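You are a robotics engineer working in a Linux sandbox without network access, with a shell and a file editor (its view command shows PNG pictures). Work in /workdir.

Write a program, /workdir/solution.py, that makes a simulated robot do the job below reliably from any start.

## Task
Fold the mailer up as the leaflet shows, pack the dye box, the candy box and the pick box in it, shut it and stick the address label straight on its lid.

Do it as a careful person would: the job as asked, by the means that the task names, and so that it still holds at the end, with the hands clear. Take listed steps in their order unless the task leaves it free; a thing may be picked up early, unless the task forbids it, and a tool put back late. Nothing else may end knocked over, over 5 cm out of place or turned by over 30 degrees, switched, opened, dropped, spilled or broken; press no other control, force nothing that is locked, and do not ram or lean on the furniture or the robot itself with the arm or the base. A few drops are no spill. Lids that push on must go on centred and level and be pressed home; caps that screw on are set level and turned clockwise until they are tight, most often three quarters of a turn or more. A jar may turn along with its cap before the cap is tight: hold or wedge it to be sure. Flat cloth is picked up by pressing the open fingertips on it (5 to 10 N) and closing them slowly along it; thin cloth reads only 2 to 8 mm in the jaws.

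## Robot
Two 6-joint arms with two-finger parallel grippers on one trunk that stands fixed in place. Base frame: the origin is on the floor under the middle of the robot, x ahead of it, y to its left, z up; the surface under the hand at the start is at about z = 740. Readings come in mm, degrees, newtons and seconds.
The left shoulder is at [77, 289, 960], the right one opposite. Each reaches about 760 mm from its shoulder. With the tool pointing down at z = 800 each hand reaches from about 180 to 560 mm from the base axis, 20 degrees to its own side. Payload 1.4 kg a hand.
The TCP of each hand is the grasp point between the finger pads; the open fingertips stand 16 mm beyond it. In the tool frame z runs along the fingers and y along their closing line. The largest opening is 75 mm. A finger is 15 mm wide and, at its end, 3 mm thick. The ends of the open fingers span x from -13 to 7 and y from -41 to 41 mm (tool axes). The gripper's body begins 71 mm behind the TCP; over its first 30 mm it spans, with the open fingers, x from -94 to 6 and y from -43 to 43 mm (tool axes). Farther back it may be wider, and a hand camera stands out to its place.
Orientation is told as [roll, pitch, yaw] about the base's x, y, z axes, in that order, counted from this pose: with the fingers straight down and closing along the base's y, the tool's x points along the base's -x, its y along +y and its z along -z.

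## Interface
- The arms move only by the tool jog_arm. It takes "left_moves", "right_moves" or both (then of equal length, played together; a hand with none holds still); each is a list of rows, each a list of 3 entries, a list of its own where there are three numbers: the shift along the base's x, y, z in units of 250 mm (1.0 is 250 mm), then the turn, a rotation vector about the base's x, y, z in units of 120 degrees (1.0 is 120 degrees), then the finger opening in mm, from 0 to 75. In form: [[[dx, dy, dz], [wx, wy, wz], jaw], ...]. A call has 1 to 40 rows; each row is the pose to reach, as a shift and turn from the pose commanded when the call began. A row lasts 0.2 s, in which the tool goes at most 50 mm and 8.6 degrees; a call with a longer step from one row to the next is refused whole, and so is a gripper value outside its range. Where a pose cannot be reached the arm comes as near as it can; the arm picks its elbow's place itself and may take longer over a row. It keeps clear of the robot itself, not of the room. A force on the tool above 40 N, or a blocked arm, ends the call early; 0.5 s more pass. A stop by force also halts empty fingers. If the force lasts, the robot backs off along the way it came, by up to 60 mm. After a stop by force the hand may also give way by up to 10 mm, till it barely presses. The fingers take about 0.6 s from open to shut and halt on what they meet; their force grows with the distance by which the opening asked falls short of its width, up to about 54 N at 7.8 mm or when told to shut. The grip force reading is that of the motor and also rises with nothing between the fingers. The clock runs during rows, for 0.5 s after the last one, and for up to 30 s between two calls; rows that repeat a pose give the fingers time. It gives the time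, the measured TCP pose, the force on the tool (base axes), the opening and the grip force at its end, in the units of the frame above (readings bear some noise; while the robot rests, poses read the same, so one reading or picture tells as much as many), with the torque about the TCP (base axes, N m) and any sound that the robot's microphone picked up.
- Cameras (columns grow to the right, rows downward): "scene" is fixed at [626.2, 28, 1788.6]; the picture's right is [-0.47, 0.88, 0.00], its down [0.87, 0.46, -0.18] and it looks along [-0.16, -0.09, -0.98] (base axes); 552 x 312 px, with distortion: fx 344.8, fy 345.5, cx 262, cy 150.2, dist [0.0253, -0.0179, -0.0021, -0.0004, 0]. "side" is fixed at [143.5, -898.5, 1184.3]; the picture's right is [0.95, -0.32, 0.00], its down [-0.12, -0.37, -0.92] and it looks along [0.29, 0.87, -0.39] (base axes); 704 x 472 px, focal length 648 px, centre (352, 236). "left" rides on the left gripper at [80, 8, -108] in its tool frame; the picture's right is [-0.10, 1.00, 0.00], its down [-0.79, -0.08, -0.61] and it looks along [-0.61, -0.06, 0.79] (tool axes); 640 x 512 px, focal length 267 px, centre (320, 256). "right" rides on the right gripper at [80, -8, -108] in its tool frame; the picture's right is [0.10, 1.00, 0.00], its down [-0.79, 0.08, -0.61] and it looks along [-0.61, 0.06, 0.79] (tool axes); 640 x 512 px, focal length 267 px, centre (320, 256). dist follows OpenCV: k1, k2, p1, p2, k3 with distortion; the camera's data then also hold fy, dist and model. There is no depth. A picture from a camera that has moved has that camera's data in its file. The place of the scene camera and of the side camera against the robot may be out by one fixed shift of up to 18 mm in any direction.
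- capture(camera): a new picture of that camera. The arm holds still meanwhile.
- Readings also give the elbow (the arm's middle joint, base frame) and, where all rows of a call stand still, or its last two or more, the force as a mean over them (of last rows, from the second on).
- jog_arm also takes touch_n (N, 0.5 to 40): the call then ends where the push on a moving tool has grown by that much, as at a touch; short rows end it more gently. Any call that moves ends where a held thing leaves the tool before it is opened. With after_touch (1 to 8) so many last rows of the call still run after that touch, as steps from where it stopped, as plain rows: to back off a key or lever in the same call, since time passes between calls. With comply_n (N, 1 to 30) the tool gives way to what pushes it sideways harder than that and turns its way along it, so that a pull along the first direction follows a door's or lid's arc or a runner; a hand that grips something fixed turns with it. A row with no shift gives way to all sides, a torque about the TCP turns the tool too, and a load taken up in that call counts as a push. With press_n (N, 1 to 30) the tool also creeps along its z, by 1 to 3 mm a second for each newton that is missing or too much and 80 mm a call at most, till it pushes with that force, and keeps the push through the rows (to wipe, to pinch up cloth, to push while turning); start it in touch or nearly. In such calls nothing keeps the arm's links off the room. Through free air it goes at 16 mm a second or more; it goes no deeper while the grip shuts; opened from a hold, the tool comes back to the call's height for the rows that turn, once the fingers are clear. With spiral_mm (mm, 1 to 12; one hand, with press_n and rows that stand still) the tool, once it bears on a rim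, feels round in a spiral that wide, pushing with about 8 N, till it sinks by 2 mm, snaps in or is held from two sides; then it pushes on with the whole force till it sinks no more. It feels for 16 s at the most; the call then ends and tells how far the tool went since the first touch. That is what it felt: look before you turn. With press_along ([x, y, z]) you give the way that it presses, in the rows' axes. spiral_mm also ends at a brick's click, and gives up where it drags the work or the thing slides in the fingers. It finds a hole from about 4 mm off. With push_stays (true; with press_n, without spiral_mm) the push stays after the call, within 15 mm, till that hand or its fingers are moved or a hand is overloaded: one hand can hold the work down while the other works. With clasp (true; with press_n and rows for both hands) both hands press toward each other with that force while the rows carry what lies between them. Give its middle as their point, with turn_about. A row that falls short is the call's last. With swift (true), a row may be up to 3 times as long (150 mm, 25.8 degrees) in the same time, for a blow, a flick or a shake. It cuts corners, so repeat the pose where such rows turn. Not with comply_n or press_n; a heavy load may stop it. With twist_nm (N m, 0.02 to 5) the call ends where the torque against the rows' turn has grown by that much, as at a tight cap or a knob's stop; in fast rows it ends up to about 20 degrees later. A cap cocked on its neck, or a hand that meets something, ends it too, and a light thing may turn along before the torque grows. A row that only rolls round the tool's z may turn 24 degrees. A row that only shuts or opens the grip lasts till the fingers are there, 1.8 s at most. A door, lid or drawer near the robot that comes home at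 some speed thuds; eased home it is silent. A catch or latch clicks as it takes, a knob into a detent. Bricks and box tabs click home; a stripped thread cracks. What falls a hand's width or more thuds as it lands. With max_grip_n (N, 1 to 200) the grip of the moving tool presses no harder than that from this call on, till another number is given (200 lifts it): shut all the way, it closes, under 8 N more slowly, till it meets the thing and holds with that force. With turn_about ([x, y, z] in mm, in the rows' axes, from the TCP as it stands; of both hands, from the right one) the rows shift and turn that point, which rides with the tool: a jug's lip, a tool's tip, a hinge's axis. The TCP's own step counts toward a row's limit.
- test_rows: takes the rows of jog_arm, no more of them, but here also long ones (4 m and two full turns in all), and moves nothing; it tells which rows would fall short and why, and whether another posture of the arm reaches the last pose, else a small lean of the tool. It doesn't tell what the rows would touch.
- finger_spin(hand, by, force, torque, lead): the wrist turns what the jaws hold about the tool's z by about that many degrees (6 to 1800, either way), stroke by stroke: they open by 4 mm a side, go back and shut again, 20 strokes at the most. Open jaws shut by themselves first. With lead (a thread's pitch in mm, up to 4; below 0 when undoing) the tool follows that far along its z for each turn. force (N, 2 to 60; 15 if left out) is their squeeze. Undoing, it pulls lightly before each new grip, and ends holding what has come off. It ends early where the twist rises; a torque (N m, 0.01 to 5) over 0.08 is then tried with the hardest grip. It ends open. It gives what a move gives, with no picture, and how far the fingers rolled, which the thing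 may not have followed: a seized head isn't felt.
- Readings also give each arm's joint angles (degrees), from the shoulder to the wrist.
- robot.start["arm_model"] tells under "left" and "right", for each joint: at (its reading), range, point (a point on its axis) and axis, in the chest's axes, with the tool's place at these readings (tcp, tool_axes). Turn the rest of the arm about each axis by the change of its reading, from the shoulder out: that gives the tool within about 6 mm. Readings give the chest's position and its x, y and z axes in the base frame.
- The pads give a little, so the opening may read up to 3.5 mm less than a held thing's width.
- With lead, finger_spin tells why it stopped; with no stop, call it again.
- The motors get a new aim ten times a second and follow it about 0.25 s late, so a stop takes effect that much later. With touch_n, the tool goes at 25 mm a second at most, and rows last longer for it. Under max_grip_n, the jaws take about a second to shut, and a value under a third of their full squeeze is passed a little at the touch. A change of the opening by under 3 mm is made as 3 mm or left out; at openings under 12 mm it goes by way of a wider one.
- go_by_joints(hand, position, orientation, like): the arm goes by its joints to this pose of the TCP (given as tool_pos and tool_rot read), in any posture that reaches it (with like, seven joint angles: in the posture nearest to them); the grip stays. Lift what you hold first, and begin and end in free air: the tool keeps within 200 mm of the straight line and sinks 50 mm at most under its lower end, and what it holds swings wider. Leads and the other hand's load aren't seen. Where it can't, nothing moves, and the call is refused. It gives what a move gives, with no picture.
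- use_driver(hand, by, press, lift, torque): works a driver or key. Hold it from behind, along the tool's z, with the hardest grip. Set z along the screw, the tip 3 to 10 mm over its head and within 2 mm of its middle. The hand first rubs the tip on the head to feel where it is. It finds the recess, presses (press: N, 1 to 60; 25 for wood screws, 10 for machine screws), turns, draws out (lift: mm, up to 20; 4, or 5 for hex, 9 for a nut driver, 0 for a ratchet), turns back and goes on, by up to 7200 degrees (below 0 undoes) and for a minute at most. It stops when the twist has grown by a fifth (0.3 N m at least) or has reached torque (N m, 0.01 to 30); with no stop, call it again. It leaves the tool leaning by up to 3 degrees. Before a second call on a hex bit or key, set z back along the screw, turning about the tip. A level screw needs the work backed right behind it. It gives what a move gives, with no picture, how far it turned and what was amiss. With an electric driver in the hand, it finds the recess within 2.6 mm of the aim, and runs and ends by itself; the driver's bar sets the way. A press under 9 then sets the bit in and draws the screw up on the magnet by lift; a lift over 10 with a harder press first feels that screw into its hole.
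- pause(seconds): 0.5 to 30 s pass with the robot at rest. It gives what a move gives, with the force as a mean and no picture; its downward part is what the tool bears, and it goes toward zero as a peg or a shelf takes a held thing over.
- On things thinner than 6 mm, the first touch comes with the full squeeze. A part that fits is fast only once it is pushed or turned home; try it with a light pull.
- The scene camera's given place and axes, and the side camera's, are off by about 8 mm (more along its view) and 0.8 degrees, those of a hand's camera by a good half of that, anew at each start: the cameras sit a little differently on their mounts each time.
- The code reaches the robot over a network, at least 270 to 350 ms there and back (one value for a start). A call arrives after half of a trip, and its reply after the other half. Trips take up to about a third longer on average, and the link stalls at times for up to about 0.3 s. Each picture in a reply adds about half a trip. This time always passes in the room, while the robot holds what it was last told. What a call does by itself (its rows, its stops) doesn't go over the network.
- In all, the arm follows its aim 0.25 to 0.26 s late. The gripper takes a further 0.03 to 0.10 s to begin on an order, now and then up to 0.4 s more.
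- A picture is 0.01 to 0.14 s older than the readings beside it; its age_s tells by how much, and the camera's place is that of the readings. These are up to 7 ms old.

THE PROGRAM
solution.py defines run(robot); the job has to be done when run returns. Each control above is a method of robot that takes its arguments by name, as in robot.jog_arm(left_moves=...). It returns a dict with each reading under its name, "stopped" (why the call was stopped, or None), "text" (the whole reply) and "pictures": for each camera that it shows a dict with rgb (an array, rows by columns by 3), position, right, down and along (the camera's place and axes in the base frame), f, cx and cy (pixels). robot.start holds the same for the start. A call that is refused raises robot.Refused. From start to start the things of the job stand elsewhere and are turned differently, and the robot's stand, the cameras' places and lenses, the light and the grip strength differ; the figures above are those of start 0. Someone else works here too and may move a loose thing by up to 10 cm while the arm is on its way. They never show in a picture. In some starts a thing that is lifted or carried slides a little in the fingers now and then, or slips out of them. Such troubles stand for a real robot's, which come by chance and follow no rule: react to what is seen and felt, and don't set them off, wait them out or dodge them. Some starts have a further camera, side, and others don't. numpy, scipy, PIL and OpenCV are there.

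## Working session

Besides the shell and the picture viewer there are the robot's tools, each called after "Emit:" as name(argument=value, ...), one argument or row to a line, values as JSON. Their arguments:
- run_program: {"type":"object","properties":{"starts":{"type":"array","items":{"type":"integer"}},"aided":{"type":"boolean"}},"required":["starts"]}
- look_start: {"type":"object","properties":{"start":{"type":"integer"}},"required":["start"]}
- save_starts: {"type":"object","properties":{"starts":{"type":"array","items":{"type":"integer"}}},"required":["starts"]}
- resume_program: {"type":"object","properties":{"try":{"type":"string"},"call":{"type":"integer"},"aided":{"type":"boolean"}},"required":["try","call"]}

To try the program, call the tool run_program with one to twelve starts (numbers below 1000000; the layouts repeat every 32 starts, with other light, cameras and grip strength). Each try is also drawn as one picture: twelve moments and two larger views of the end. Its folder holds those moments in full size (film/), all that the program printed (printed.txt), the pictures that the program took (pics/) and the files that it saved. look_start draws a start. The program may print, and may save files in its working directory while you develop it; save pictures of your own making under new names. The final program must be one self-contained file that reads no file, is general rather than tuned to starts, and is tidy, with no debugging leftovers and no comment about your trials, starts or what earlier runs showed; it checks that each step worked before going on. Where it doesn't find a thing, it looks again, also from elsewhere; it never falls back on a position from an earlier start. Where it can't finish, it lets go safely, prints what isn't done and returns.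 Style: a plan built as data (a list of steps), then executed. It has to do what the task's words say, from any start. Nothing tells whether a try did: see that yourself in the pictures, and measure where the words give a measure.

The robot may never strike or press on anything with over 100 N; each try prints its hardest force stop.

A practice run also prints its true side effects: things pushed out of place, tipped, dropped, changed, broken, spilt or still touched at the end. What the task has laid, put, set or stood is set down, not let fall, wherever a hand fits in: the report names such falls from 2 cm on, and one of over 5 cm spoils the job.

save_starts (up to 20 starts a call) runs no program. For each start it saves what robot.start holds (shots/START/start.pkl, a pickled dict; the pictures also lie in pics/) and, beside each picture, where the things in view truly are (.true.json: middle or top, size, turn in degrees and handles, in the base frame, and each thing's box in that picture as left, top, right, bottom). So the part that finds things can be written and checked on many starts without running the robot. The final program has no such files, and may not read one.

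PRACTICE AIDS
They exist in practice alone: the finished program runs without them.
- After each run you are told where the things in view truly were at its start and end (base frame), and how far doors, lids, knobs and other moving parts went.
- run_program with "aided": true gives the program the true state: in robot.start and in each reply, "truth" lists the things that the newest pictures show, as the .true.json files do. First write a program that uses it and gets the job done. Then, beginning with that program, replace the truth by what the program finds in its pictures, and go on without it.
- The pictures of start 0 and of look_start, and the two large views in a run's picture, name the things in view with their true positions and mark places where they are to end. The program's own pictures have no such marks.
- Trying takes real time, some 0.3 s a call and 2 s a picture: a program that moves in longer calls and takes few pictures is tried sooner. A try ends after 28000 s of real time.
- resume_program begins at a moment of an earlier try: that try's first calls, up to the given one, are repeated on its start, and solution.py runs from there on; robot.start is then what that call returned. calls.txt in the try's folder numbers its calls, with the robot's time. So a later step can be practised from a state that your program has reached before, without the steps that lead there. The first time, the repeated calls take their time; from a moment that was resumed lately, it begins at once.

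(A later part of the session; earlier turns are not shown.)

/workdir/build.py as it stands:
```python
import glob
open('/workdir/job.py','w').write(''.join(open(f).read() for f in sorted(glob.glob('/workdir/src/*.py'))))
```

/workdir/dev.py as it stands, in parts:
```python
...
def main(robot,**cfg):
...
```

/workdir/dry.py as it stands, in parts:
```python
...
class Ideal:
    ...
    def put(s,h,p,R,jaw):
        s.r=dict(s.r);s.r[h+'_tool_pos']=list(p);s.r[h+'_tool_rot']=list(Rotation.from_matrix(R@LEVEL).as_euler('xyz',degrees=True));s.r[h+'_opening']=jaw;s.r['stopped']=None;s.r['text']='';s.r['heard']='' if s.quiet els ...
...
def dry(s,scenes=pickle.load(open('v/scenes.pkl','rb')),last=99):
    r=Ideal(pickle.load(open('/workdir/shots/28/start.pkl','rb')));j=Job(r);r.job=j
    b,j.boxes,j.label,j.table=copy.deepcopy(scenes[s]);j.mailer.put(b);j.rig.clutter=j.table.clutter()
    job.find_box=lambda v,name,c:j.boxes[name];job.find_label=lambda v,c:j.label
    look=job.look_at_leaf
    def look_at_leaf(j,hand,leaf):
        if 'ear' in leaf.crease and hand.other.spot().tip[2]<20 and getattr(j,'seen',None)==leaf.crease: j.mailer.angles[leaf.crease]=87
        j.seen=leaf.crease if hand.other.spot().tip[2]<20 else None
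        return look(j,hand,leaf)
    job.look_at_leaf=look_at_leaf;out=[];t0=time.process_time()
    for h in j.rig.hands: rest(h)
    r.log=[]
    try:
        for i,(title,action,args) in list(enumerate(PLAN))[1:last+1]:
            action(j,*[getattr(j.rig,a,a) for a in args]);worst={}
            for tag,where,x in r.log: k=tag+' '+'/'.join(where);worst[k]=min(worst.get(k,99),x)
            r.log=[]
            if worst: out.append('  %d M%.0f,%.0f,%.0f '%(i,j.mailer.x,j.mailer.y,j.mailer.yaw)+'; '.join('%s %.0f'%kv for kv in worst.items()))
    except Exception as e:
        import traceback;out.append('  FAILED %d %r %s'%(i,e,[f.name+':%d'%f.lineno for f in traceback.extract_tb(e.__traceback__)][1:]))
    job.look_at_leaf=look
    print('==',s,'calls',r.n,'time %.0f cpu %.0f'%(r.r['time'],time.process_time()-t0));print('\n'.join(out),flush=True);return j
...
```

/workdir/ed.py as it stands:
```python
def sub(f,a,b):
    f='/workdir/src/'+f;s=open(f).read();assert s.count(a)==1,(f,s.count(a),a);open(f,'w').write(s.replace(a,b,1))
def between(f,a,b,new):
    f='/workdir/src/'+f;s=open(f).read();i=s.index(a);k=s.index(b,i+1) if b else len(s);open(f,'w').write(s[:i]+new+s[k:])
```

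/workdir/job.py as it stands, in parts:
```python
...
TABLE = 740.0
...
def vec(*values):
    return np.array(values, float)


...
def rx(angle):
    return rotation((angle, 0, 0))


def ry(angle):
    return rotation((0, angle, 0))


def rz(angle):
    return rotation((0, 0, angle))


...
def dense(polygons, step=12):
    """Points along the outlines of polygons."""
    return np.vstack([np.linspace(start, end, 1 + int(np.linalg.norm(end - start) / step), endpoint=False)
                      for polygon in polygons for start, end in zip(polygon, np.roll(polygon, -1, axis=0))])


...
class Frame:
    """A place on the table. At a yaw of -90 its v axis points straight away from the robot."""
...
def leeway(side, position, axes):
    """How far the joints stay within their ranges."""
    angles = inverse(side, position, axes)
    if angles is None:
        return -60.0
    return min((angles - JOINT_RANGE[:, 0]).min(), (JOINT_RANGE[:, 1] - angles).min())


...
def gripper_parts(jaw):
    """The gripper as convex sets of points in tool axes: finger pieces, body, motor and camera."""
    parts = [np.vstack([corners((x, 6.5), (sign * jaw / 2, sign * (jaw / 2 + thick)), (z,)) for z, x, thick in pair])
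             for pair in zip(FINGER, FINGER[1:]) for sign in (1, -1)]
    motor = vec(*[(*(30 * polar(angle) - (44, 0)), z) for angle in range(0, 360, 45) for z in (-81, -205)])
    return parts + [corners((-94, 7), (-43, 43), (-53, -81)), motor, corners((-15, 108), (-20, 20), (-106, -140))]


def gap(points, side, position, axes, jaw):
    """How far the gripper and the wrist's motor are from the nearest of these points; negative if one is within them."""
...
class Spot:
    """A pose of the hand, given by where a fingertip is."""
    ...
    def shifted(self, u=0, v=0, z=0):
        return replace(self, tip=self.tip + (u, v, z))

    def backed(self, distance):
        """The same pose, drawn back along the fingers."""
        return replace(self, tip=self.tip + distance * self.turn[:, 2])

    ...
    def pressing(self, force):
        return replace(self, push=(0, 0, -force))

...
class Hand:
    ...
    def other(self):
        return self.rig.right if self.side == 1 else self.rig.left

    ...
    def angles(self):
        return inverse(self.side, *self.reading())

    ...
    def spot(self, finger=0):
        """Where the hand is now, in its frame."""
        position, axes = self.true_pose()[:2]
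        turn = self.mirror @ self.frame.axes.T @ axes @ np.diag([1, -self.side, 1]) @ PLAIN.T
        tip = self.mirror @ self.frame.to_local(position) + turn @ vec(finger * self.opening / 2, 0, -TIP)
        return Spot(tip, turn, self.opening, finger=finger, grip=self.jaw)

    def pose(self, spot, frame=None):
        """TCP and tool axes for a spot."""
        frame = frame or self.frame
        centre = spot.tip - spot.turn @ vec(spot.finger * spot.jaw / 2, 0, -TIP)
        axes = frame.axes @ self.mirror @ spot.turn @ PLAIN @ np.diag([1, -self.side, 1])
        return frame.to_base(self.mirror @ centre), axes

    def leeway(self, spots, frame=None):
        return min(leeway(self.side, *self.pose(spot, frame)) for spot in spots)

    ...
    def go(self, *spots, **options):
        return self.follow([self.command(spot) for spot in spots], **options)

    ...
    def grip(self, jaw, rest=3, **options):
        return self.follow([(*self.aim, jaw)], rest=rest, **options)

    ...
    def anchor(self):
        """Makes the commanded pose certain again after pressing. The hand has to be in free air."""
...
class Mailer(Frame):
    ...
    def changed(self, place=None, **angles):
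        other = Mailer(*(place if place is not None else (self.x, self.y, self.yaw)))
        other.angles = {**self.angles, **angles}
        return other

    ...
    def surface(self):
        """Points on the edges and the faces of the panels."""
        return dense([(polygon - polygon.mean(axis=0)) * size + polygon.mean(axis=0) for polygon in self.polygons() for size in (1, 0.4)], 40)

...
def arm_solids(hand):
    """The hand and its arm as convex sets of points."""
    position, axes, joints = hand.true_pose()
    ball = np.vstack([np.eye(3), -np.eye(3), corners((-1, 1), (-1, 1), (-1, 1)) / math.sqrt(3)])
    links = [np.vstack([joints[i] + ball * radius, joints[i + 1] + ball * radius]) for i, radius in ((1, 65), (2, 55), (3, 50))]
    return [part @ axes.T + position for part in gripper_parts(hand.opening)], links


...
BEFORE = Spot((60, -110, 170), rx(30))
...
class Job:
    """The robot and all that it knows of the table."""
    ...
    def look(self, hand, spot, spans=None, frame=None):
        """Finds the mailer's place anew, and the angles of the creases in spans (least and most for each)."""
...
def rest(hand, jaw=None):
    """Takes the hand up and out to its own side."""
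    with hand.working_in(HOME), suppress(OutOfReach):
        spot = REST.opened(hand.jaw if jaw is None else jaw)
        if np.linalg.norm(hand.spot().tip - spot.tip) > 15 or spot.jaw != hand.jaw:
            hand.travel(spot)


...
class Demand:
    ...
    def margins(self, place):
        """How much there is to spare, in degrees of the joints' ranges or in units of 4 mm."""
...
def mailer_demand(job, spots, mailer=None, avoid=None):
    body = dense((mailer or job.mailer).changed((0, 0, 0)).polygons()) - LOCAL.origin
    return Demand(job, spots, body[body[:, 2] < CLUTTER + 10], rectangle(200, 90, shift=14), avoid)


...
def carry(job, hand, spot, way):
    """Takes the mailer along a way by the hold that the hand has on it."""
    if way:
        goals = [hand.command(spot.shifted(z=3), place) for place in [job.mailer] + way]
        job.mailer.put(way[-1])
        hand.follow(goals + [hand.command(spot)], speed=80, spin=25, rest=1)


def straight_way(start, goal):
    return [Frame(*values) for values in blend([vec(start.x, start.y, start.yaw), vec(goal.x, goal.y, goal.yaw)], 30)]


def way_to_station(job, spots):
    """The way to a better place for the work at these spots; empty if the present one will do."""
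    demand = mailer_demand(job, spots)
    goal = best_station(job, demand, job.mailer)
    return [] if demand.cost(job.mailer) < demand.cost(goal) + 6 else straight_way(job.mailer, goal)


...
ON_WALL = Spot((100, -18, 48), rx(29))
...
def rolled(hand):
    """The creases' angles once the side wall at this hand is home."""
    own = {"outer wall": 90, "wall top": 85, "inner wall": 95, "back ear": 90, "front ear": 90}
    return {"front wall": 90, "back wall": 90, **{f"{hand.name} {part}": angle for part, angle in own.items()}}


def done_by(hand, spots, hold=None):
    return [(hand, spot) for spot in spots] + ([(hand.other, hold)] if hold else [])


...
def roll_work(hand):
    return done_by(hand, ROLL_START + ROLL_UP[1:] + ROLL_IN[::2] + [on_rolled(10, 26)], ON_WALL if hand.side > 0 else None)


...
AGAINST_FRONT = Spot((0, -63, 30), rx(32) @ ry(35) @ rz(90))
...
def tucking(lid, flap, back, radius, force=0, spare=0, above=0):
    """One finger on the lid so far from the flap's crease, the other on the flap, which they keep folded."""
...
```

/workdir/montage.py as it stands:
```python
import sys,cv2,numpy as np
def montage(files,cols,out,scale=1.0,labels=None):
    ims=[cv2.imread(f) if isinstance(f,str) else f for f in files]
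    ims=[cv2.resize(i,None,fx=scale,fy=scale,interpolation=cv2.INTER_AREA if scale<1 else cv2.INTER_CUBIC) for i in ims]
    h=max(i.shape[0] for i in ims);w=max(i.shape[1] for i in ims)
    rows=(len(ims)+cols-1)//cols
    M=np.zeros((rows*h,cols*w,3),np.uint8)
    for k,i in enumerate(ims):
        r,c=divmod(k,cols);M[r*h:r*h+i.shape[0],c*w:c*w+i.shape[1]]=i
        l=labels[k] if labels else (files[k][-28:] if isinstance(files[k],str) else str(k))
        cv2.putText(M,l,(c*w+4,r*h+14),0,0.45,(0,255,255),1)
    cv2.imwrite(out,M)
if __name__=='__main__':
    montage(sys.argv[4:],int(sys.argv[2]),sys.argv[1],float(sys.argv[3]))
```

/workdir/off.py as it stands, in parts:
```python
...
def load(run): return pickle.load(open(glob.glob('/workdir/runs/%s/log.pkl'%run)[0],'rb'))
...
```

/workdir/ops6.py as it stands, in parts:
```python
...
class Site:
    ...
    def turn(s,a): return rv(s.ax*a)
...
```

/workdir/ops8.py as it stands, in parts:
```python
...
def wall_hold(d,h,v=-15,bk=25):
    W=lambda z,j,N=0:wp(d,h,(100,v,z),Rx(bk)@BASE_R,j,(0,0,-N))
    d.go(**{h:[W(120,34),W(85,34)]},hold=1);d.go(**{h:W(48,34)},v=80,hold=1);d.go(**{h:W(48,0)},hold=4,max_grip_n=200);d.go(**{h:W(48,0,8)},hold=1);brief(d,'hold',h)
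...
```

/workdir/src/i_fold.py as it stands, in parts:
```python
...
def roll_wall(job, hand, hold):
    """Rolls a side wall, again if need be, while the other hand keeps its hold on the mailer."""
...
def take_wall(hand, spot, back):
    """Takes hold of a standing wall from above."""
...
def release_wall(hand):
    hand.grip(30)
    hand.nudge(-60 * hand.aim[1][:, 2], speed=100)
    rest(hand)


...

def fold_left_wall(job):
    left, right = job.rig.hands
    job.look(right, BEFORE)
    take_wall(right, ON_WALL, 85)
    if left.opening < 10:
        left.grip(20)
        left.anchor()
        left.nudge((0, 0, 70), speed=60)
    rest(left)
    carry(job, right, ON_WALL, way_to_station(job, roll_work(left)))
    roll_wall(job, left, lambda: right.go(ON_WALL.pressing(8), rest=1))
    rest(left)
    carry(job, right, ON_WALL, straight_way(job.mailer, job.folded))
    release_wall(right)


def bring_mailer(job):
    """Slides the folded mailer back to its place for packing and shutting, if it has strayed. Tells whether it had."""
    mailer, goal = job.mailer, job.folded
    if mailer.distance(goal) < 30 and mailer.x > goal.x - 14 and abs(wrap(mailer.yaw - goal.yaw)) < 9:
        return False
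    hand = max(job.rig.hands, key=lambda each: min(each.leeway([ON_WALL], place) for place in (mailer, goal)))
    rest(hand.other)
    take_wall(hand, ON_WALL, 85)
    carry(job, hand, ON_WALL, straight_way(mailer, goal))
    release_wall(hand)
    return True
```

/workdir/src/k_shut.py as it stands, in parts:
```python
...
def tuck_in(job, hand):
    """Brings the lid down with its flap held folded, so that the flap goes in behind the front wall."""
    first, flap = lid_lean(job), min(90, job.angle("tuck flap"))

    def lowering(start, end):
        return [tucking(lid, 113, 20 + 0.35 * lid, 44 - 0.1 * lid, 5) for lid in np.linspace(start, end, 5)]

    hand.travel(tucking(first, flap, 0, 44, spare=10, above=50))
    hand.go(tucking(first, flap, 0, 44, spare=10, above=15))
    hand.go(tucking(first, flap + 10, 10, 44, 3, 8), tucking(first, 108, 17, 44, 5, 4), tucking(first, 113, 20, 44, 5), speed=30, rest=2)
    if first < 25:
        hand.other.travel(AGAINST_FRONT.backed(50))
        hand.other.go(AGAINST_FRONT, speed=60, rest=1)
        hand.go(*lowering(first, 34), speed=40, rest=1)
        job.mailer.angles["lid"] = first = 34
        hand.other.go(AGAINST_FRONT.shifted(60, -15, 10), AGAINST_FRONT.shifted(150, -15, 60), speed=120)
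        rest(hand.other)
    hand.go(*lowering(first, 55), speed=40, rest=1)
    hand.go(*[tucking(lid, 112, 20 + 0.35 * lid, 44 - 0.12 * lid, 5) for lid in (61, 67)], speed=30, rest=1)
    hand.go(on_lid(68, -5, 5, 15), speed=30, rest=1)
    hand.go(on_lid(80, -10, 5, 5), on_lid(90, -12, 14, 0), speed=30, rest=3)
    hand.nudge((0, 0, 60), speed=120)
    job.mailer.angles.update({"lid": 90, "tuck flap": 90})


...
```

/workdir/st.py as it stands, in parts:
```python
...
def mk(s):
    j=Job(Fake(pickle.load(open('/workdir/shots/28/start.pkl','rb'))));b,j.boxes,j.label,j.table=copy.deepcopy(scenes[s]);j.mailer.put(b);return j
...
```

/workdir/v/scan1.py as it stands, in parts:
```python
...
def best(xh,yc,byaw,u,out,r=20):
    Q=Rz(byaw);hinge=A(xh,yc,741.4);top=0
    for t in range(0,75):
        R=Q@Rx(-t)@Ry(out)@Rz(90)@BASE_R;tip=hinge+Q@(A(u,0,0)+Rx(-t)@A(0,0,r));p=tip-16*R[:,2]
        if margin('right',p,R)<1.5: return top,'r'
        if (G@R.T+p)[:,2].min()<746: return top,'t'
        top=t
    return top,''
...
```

```bash
cd /workdir; sed -i 's/action(j,\*\[getattr(j.rig,a,a) for a in args\])/action(j,*[getattr(j.rig,str(a),a) for a in args])/' dry.py; (timeout 280 python3 dry.py 0 27 19 > v/d1.txt 2>&1 &) ; timeout 280 python3 dry.py 9 15 29 > v/d2.txt 2>&1; sleep 15; cat v/d1.txt v/d2.txt
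```

```text
== 0 calls 621 time 1211 cpu 64
  1 M415,-45,-96 reach l move_box/set_box_down 1; other r leave/nudge 8; other r picture/travel 21
  15 M436,-71,-99 WRIST l fold_left_wall/grip 11; WRIST l fold_left_wall/nudge 9; card l rest/travel 1
  16 M436,-71,-99 WRIST r set_box_down/miss 14
  17 M436,-71,-99 WRIST l set_box_down/miss 10; WRIST l put_in_mailer/set_box_down 11; WRIST l set_box_down/grip 14
  18 M436,-71,-99 WRIST l set_box_down/miss 11; WRIST l put_in_mailer/set_box_down 10; WRIST l set_box_down/grip 11
  19 M436,-71,-99 WRIST l held_by_front/take_wall 14; WRIST l take_wall/pinch 14
  20 M436,-71,-99 WRIST r held_by_front/take_wall 15; WRIST r take_wall/pinch 15
  21 M436,-71,-99 WRIST l held_by_front/take_wall 14; WRIST l take_wall/pinch 14; WRIST l release_wall/grip 10
  22 M436,-71,-99 other l shut_lid/tuck_in 2
  23 M436,-71,-99 clutter r take_label 7
== 27 calls 592 time 1155 cpu 60
  6 M334,-68,-96 slab l crease_front_wall 7
  14 M340,-26,-92 slab r roll_wall/roll 2
  15 M418,-98,-102 slab r fold_left_wall/take_wall -9; slab r take_wall/pinch -6; WRIST l fold_left_wall/grip 14; WRIST l fold_left_wall/nudge 11; card l rest/travel 1; slab r fold_left_wall/carry -5
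  17 M418,-98,-102 WRIST l set_box_down/miss 10; WRIST l put_in_mailer/set_box_down 12; WRIST l set_box_down/grip 14
  18 M418,-98,-102 WRIST l set_box_down/miss 12; WRIST l put_in_mailer/set_box_down 10; WRIST l set_box_down/grip 11
  19 M418,-98,-102 WRIST l held_by_front/take_wall 14; WRIST l take_wall/pinch 14
  20 M418,-98,-102 WRIST r held_by_front/take_wall 15; WRIST r take_wall/pinch 15
  21 M418,-98,-102 WRIST l held_by_front/take_wall 14; WRIST l take_wall/pinch 14; WRIST l release_wall/grip 10
  22 M418,-98,-102 other l shut_lid/tuck_in 3
== 19 calls 610 time 1191 cpu 61
  1 M350,7,-81 clutter l move_box/take_box 7; clutter l park_box/move_box 0
  4 M350,7,-81 WRIST l raise_leaf/stroke 12
  15 M394,-34,-90 WRIST l fold_left_wall/grip 14; WRIST l fold_left_wall/nudge 11; card l rest/travel -11; WRIST r fold_left_wall/carry 13
  16 M394,-34,-90 WRIST r set_box_down/miss 13
  17 M394,-34,-90 clutter l move_box/take_box 4
  20 M394,-34,-90 WRIST r held_by_front/take_wall 14; WRIST r take_wall/pinch 14
  22 M394,-34,-90 other l shut_lid/tuck_in 12
  23 M394,-34,-90 clutter r take_label 7
  24 M394,-34,-90 slab r stick_label 4
== 9 calls 608 time 1182 cpu 62
  15 M418,-101,-102 WRIST l fold_left_wall/grip 14; WRIST l fold_left_wall/nudge 11; card l rest/travel 5
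  16 M418,-101,-102 WRIST r set_box_down/miss 15
  17 M418,-101,-102 WRIST l set_box_down/miss 11; WRIST l put_in_mailer/set_box_down 12; WRIST l set_box_down/grip 14
  18 M418,-101,-102 WRIST l set_box_down/miss 12; WRIST l put_in_mailer/set_box_down 10; WRIST l set_box_down/grip 11
  19 M418,-101,-102 WRIST l held_by_front/take_wall 14; WRIST l take_wall/pinch 14
  20 M418,-101,-102 WRIST r held_by_front/take_wall 15; WRIST r take_wall/pinch 15
  21 M418,-101,-102 WRIST l held_by_front/take_wall 14; WRIST l take_wall/pinch 14; WRIST l release_wall/grip 10
  22 M418,-101,-102 other l shut_lid/tuck_in 3
  23 M418,-101,-102 clutter r take_label -9
== 15 calls 608 time 1183 cpu 59
  1 M429,-60,-108 clutter l set_box_down/grip 3
  15 M420,-94,-102 WRIST l fold_left_wall/grip 12; WRIST l fold_left_wall/nudge 9; card l rest/travel 2; WRIST r fold_left_wall/carry 6
  17 M420,-94,-102 WRIST l park_box/move_box 15; WRIST l set_box_down/miss 10; WRIST l put_in_mailer/set_box_down 11; WRIST l set_box_down/grip 13
  18 M420,-94,-102 WRIST l set_box_down/miss 11; WRIST l put_in_mailer/set_box_down 10; WRIST l set_box_down/grip 11
  19 M420,-94,-102 WRIST l held_by_front/take_wall 14; WRIST l take_wall/pinch 14
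  20 M420,-94,-102 WRIST r held_by_front/take_wall 15; WRIST r take_wall/pinch 15
  21 M420,-94,-102 WRIST l held_by_front/take_wall 14; WRIST l take_wall/pinch 14; WRIST l release_wall/grip 10
  22 M420,-94,-102 other l shut_lid/tuck_in 2
  23 M420,-94,-102 clutter r take_label 3
== 29 calls 597 time 1171 cpu 57
  1 M328,90,-90 slab l bring_blank/carry -7
  7 M331,34,-90 slab r stroke/settle 8
  14 M331,34,-90 slab r roll_wall/roll -2; slab r roll_wall/press_home 5
  15 M391,-30,-90 slab r fold_left_wall/take_wall -8; slab r take_wall/pinch -8; WRIST l fold_left_wall/grip 11; WRIST l fold_left_wall/nudge 8; card l rest/travel 1; slab r fold_left_wall/carry -5
  16 M391,-30,-90 WRIST r set_box_down/miss 14
  20 M391,-30,-90 WRIST r held_by_front/take_wall 14; WRIST r take_wall/pinch 14
  22 M391,-30,-90 other l shut_lid/tuck_in 12
  23 M391,-30,-90 clutter r take_label 5
  24 M391,-30,-90 slab r stick_label 3
```

```bash
cd /workdir; cat st.py; cat > t.py <<'E'
from off import *
import dry
r=dry.Ideal(pickle.load(open('/workdir/shots/28/start.pkl','rb')));j=Job(r);r.job=j
L,R=j.rig.hands
for M in ((418,-98,-102),(391,-30,-90)):
  j.mailer.put(Frame(*M))
  def solids(h,spot):
    p,ax=h.pose(spot);r.put(h.name,p,ax,spot.jaw);j.rig.last=r.r;g,l=arm_solids(h);return np.vstack([*g,dense(g[-3:],15)]),l
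  for name,A in (('now',AGAINST_FRONT),('u30',Spot((30,-63,30),rx(32)@ry(35)@rz(90))),('ry50',Spot((10,-63,30),rx(25)@ry(50)@rz(90))),('ry50u30',Spot((30,-63,30),rx(25)@ry(50)@rz(90))),('ry55',Spot((20,-63,35),rx(15)@ry(55)@rz(90)))):
    out=[]
    for lid in (0,10,20,27,34):
        pts,l=solids(R,tucking(lid,113,20+.35*lid,44-.1*lid,5))
        out.append([round(gap(pts,1,*L.pose(s),0)) for s in (A.backed(50),A,A.shifted(60,-15,10),A.shifted(150,-15,60))])
    print(M,name,out,'leeway',round(L.leeway([A,A.backed(50),A.shifted(60,-15,10),A.shifted(150,-15,60)])),'slab',round(gap(dry.SLABP,1,*L.pose(A),0)),round(gap(dry.SLABP,1,*L.pose(A.backed(50)),0)))
E
python3 t.py
```

```text
from off import *
scenes=pickle.load(open('v/scenes.pkl','rb'))
def mk(s):
    j=Job(Fake(pickle.load(open('/workdir/shots/28/start.pkl','rb'))));b,j.boxes,j.label,j.table=copy.deepcopy(scenes[s]);j.mailer.put(b);return j
def stages(j):
    rig=j.rig;standing=j.mailer.changed(**{"front wall":90,"back wall":90,'left back ear':90,'right back ear':90,'left front ear':90,'right front ear':90})
    r=standing.changed(**{"right outer wall":90,'right wall top':85,'right inner wall':95})
    return dict(side=(side_work(j)+tipping_work(rig.right)+front_stroke_work(rig.right),None),fw=(front_wall_work(rig.right),None),ear=(ear_work(j),None),rr=(roll_work(rig.right),standing),rl=(roll_work(rig.left),r),
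      close=(closing_work(j),r.changed(**{"left outer wall":90,'left wall top':85,'left inner wall':95})))
if __name__=='__main__':
  for s in range(32):
    j=mk(s);free=j.table.clear_of([]);place=j.mailer;out='%2d f%.0f L%.0f,%.0f'%(s,j.table.front,j.label.x,j.label.y)
    for n,(work,m) in stages(j).items():
        if len(sys.argv)>1 and n not in sys.argv[1:]: continue
        d=mailer_demand(j,work,m,free);place=best_station(j,d,place);g=d.margins(place)
        out+=' |%s %.0f,%.0f,%.0f '%(n,place.x,place.y,place.yaw)+' '.join('%s%.0f'%(k,v) for k,v in zip('RHBLFIS',g) if v<6)
    print(out,flush=True)
(418, -98, -102) now [[88, 73, 93, 129], [63, 52, 67, 103], [43, 36, 45, 77], [27, 24, 34, 59], [22, 16, 26, 43]] leeway 32 slab 81 77
(418, -98, -102) u30 [[93, 76, 111, 143], [70, 49, 87, 118], [52, 22, 66, 95], [42, 7, 55, 80], [34, -3, 46, 68]] leeway 31 slab 87 82
(418, -98, -102) ry50 [[87, 68, 108, 136], [66, 43, 85, 112], [51, 17, 67, 91], [45, 1, 58, 78], [30, -3, 43, 69]] leeway 38 slab 103 103
(418, -98, -102) ry50u30 [[102, 78, 120, 149], [82, 53, 99, 127], [65, 28, 82, 107], [48, 17, 69, 96], [30, 10, 50, 88]] leeway 34 slab 107 107
(418, -98, -102) ry55 [[82, 59, 102, 135], [66, 34, 85, 115], [46, 12, 71, 99], [29, 10, 56, 90], [15, 12, 40, 85]] leeway 34 slab 124 130
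(391, -30, -90) now [[101, 86, 96, 128], [77, 66, 70, 102], [56, 53, 47, 76], [44, 35, 34, 59], [36, 19, 22, 43]] leeway 13 slab 55 49
(391, -30, -90) u30 [[100, 83, 107, 142], [76, 57, 83, 118], [57, 35, 64, 95], [42, 23, 54, 80], [36, 10, 47, 68]] leeway 11 slab 55 49
(391, -30, -90) ry50 [[84, 66, 106, 135], [63, 39, 85, 112], [51, 13, 68, 90], [46, 1, 60, 78], [29, -4, 43, 69]] leeway 14 slab 69 68
(391, -30, -90) ry50u30 [[99, 74, 122, 148], [81, 50, 102, 126], [65, 27, 85, 107], [48, 17, 68, 96], [30, 11, 50, 88]] leeway 14 slab 70 68
(391, -30, -90) ry55 [[83, 59, 106, 135], [66, 35, 87, 115], [45, 14, 70, 99], [29, 10, 55, 90], [14, 5, 39, 85]] leeway 22 slab 93 93
```

```bash
cd /workdir; cat > t.py <<'E'
from off import *
import dry
r=dry.Ideal(pickle.load(open('/workdir/shots/28/start.pkl','rb')));j=Job(r);r.job=j
L,R=j.rig.hands
for M in ((418,-98,-102),(391,-30,-90),(436,-71,-99)):
  j.mailer.put(Frame(*M))
  def solids(h,spot):
    p,ax=h.pose(spot);r.put(h.name,p,ax,spot.jaw);j.rig.last=r.r;g,l=arm_solids(h);return np.vstack([*g,dense(g[-3:],15)]),l
  A=AGAINST_FRONT;lid=34
  pts,l=solids(R,tucking(lid,113,20+.35*lid,44-.1*lid,5))
  for way in ([(0,0,0),(60,-15,10),(150,-15,60)],[(0,0,0),(0,-28,-10),(90,-28,-10),(160,-20,50)],[(0,0,0),(0,-20,-14),(100,-20,-14),(160,-20,50)]):
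    sp=[A.shifted(*(vec(*a)+(vec(*b)-a)*t)) for a,b in zip(way,way[1:]) for t in np.linspace(0,1,6)]
    print(M,[round(gap(pts,1,*L.pose(s),0)) for s in sp],round(L.leeway(sp)),min(round(gap(dry.SLABP,1,*L.pose(s),0)) for s in sp),min(round((np.vstack(gripper_parts(0))@L.pose(s)[1].T+L.pose(s)[0])[:,2].min()-TABLE) for s in sp))
E
python3 t.py; python3 st.py ear rl close
```

```text
(418, -98, -102) [16, 9, 4, 4, 15, 26, 26, 38, 45, 41, 39, 43] 32 80 26
(418, -98, -102) [16, 20, 25, 30, 35, 41, 41, 32, 21, 27, 40, 53, 53, 62, 65, 60, 57, 57] 30 54 16
(418, -98, -102) [16, 19, 22, 26, 29, 34, 34, 23, 14, 26, 40, 53, 53, 62, 65, 61, 57, 57] 30 62 12
(391, -30, -90) [19, 25, 20, 15, 14, 22, 22, 38, 45, 40, 38, 43] 13 43 26
(391, -30, -90) [19, 26, 32, 39, 46, 52, 52, 48, 39, 33, 38, 51, 51, 63, 65, 60, 56, 57] 10 27 16
(391, -30, -90) [19, 24, 29, 34, 39, 44, 44, 39, 28, 24, 38, 54, 54, 64, 65, 61, 57, 57] 10 36 12
(436, -71, -99) [15, 8, 4, 4, 15, 26, 26, 38, 45, 41, 38, 43] 31 94 26
(436, -71, -99) [15, 20, 24, 29, 35, 41, 41, 31, 21, 27, 40, 53, 53, 63, 65, 60, 56, 57] 28 72 16
(436, -71, -99) [15, 18, 22, 25, 29, 33, 33, 22, 14, 26, 40, 53, 53, 62, 65, 61, 57, 57] 29 80 12
 0 f240 L566,-368 |ear 415,-34,-90  |rl 415,-75,-90  |close 436,-71,-99 
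 1 f188 L430,-349 |ear 376,71,-84 H3 B4 |rl 389,-71,-87  |close 394,-34,-90 H2 S3
 2 f156 L466,-403 |ear 356,11,-90 H3 B6 S3 |rl 388,-150,-87  |close 418,-98,-102 H2 S4
 3 f244 L546,-272 |ear 382,-19,-90  |rl 394,-26,-90  |close 366,-30,-90 S3
 4 f160 L518,-384 |ear 351,-8,-87 B5 S4 |rl 392,-90,-90  |close 395,-90,-102 S3
 5 f240 L598,-414 |ear 390,-60,-90  |rl 390,-120,-88  |close 433,-90,-99 
 6 f184 L566,-320 |ear 371,-49,-90  |rl 391,-90,-90  |close 436,-82,-99 
 7 f184 L566,-400 |ear 375,-52,-90  |rl 388,-124,-87  |close 433,-90,-99 
 8 f200 L546,-352 |ear 375,-41,-90  |rl 415,-150,-90  |close 418,-98,-102 S4
 9 f228 L610,-427 |ear 409,-75,-90  |rl 414,-169,-82  |close 418,-101,-102 H5 S4
10 f236 L590,-324 |ear 377,-52,-90  |rl 393,-79,-90  |close 420,-94,-102 S4
11 f196 L570,-403 |ear 377,-52,-90  |rl 391,-172,-84  |close 418,-98,-102 H5 S4
12 f150 L522,-310 |ear 350,0,-87 B4 S4 |rl 391,-90,-90  |close 421,-94,-102 S5
13 f200 L590,-324 |ear 375,-26,-90  |rl 391,-38,-90  |close 391,-30,-90 S3
14 f244 L538,-388 |ear 394,-98,-93  |rl 394,-120,-88  |close 419,-98,-102 S4
15 f348 L706,-409 |ear 423,-68,-90  |rl 423,-120,-90  |close 420,-94,-102 S4
16 f304 L690,-429 |ear 416,-79,-90  |rl 462,-169,-82  |close 419,-98,-102 H5 S4
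17 f248 L634,-251 |ear 417,-11,-90  |rl 416,-30,-90  |close 410,-30,-90 S3
18 f244 L570,-323 |ear 376,-49,-90  |rl 394,-49,-90  |close 437,-82,-99 
19 f150 L426,-350 |ear 384,82,-72 H3 B4 |rl 388,-71,-86  |close 394,-34,-90 H2 S3
20 f244 L646,-427 |ear 388,-60,-90  |rl 391,-124,-88  |close 419,-98,-102 S4
21 f340 L654,-308 |ear 440,-38,-90  |rl 440,-38,-90  |close 442,-68,-98 
22 f300 L706,-408 |ear 425,-64,-90  |rl 425,-128,-88  |close 418,-98,-102 S4
23 f244 L638,-417 |ear 400,-68,-90  |rl 415,-169,-86  |close 419,-98,-102 H5 S4
24 f192 L486,-352 |ear 361,41,-90 H4 S5 |rl 389,-71,-87  |close 392,-60,-102 H3 S3
25 f196 L562,-319 |ear 383,-49,-90  |rl 393,-49,-90  |close 436,-71,-99 
26 f240 L614,-344 |ear 384,-56,-90  |rl 393,-75,-90  |close 442,-75,-98 
27 f150 L450,-402 |ear 340,-26,-92 H2 B3 S1 |rl 388,-180,-87  |close 418,-98,-102 H2 S4
28 f240 L554,-284 |ear 378,-41,-90  |rl 393,-75,-90  |close 430,-90,-99 S6
29 f150 L454,-253 |ear 331,34,-90 R6 H1 S-1 |rl 391,-30,-88  |close 391,-30,-90 H2 S3
30 f240 L574,-271 |ear 415,38,-90  |rl 408,30,-90  |close 390,30,-90 S3
31 f192 L478,-277 |ear 351,4,-90 H2 S2 |rl 392,-34,-90  |close 395,-86,-104 H6 S3
```

```bash
cd /workdir; cat > t.py <<'E'
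from ed import *
sub('k_shut.py','hand.other.go(AGAINST_FRONT.shifted(60, -15, 10), AGAINST_FRONT.shifted(150, -15, 60), speed=120)','hand.other.go(*[AGAINST_FRONT.shifted(*shift) for shift in ((0, -28, -10), (90, -28, -10), (160, -20, 50))], speed=120)')
between('i_fold.py','def fold_left_wall(job):','def bring_mailer','''def wall_hold(job, hand, places):
    """The hold on a rolled wall that suits these places of the mailer best."""
    def cost(hold):
        demand = mailer_demand(job, done_by(hand, [hold, hold.backed(60)]))
        return sum(demand.cost(place) for place in places) + 20 * (1 - hold.turn[2, 2])

    return min((ON_WALL, Spot((100, 5, 44), rx(40)), Spot((100, 28, 41), rx(50))), key=cost)


def fold_left_wall(job):
    left, right = job.rig.hands
    job.look(right, BEFORE)
    way = way_to_station(job, roll_work(left))
    hold = wall_hold(job, right, [job.mailer, *way[-1:], job.folded])
    take_wall(right, hold, 85)
    if left.opening < 10:
        left.grip(20)
        left.anchor()
        left.go(left.spot().shifted(z=70), left.spot().shifted(90, -20, 90), speed=80)
    rest(left)
    carry(job, right, hold, way)
    roll_wall(job, left, lambda: right.go(hold.pressing(8), rest=1))
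    rest(left)
    carry(job, right, hold, straight_way(job.mailer, job.folded))
    release_wall(right)


''')
sub('i_fold.py','''    take_wall(hand, ON_WALL, 85)
    carry(job, hand, ON_WALL, straight_way(mailer, goal))''','''    hold = wall_hold(job, hand, (mailer, goal))
    take_wall(hand, hold, 85)
    carry(job, hand, hold, straight_way(mailer, goal))''')
E
python3 t.py; python3 build.py; (timeout 280 python3 dry.py 27 19 > v/d1.txt 2>&1 &) ; timeout 280 python3 dry.py 29 15 > v/d2.txt 2>&1; sleep 10; cat v/d1.txt v/d2.txt | grep -E '==|  (14|15|22) |FAIL'
```

```text
== 27 calls 592 time 1156 cpu 61
  14 M340,-26,-92 slab r roll_wall/roll 2
  15 M418,-98,-102 slab r fold_left_wall/take_wall -9; slab r take_wall/pinch -6; WRIST l fold_left_wall/grip 14; WRIST l fold_left_wall 11; slab r fold_left_wall/carry -5; card l rest/travel 8
  22 M418,-98,-102 other l shut_lid/tuck_in 20
== 19 calls 610 time 1191 cpu 62
  15 M394,-34,-90 WRIST l fold_left_wall/grip 14; WRIST l fold_left_wall 11; WRIST r fold_left_wall/carry 13; card l rest/travel 4
== 29 calls 597 time 1172 cpu 57
  14 M331,34,-90 slab r roll_wall/roll -2; slab r roll_wall/press_home 5
  15 M391,-30,-90 slab r fold_left_wall/take_wall -8; slab r take_wall/pinch -8; WRIST l fold_left_wall/grip 11; WRIST l fold_left_wall 8; slab r fold_left_wall/carry -5; card l rest/travel 5
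== 15 calls 608 time 1184 cpu 60
  15 M420,-94,-102 WRIST l fold_left_wall/grip 12; WRIST l fold_left_wall 9; card l rest/travel 9; WRIST r fold_left_wall/carry 6
  22 M420,-94,-102 other l shut_lid/tuck_in 20
```

```bash
cd /workdir; cat > t.py <<'E'
from st import *
for s,P in ((27,[(340,-26,-92),(388,-180,-87),(418,-98,-102)]),(29,[(331,34,-90),(391,-30,-88),(391,-30,-90)]),(15,[(423,-68,-90),(423,-120,-90),(420,-94,-102)])):
    j=mk(s);j.boxes={};h=j.rig.right;j.mailer.angles.update(rolled(h))
    for hold in (ON_WALL, Spot((100, 5, 44), rx(40)), Spot((100, 28, 41), rx(50)),Spot((100,28,48),rx(40)),Spot((100,10,48),rx(33))):
        d=mailer_demand(j,done_by(h,[hold,hold.backed(60)]))
        print(s,hold.tip,[d.margins(Frame(*p))[[0,1,6]].round().tolist() for p in P],[round(d.cost(Frame(*p))) for p in P],round(gap(j.mailer.changed(P[0]).surface()[j.mailer.changed(P[0]).surface()[:,2]>TABLE+80],-1,*h.pose(hold,Frame(*P[0])),0)))
E
python3 t.py
```

```text
27 [100. -18.  48.] [[36.0, 53.0, -2.0], [32.0, 17.0, 8.0], [41.0, 33.0, 9.0]] [316, 0, 0] 15
27 [100.   5.  44.] [[29.0, 54.0, -4.0], [21.0, 16.0, 5.0], [32.0, 33.0, 5.0]] [416, 9, 7] 9
27 [100.  28.  41.] [[22.0, 52.0, -6.0], [13.0, 14.0, 3.0], [25.0, 32.0, 4.0]] [527, 26, 15] 4
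27 [100.  28.  48.] [[33.0, 52.0, -1.0], [26.0, 13.0, 9.0], [36.0, 31.0, 10.0]] [203, 0, 0] -10
27 [100.  10.  48.] [[37.0, 52.0, 0.0], [32.0, 15.0, 11.0], [41.0, 32.0, 12.0]] [174, 0, 0] -5
29 [100. -18.  48.] [[46.0, 35.0, -4.0], [45.0, 17.0, 9.0], [45.0, 17.0, 8.0]] [362, 0, 0] 15
29 [100.   5.  44.] [[40.0, 35.0, -5.0], [35.0, 16.0, 5.0], [35.0, 16.0, 5.0]] [466, 9, 9] 9
29 [100.  28.  41.] [[33.0, 34.0, -6.0], [27.0, 13.0, 3.0], [28.0, 14.0, 3.0]] [513, 22, 30] 4
29 [100.  28.  48.] [[42.0, 33.0, -1.0], [40.0, 12.0, 9.0], [40.0, 13.0, 8.0]] [172, 0, 0] -10
29 [100.  10.  48.] [[47.0, 34.0, 0.0], [45.0, 15.0, 11.0], [45.0, 15.0, 11.0]] [144, 0, 0] -5
15 [100. -18.  48.] [[46.0, 68.0, 16.0], [41.0, 61.0, 16.0], [42.0, 69.0, 10.0]] [0, 0, 0] 15
15 [100.   5.  44.] [[36.0, 71.0, 10.0], [30.0, 63.0, 10.0], [33.0, 72.0, 6.0]] [0, 0, 6] 9
15 [100.  28.  41.] [[28.0, 69.0, 11.0], [22.0, 61.0, 11.0], [26.0, 70.0, 5.0]] [0, 0, 11] 4
15 [100.  28.  48.] [[41.0, 66.0, 15.0], [36.0, 59.0, 15.0], [37.0, 67.0, 10.0]] [0, 0, 0] -10
15 [100.  10.  48.] [[46.0, 64.0, 18.0], [41.0, 57.0, 18.0], [42.0, 65.0, 13.0]] [0, 0, 0] -5
```

```bash
cd /workdir; cat > t.py <<'E'
from ed import *
between('i_fold.py','def wall_hold(','def bring_mailer','''def fold_left_wall(job):
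    left, right = job.rig.hands
    job.look(right, BEFORE)
    take_wall(right, ON_WALL, 85)
    if left.opening < 10:
        left.grip(20)
        left.anchor()
        left.go(left.spot().shifted(z=70), left.spot().shifted(90, -20, 90), speed=80)
    rest(left)
    carry(job, right, ON_WALL, way_to_station(job, roll_work(left)))
    roll_wall(job, left, lambda: right.go(ON_WALL.pressing(8), rest=1))
    rest(left)
    carry(job, right, ON_WALL, straight_way(job.mailer, job.folded))
    release_wall(right)


''')
sub('i_fold.py','''    hold = wall_hold(job, hand, (mailer, goal))
    take_wall(hand, hold, 85)
    carry(job, hand, hold, straight_way(mailer, goal))''','''    take_wall(hand, ON_WALL, 85)
    carry(job, hand, ON_WALL, straight_way(mailer, goal))''')
E
python3 t.py; python3 build.py; python3 -c "import job"; cat > solution.py <<'E'
import sys; sys.path.insert(0,'/workdir')
import dev
def run(robot): dev.main(robot,override=False,attempts=2)
E
rm -rf states/*; cp -r src old/src_135; df -h /workdir | tail -1
```

```text
/dev/vda        252G  6.3G   75G   8% /
```

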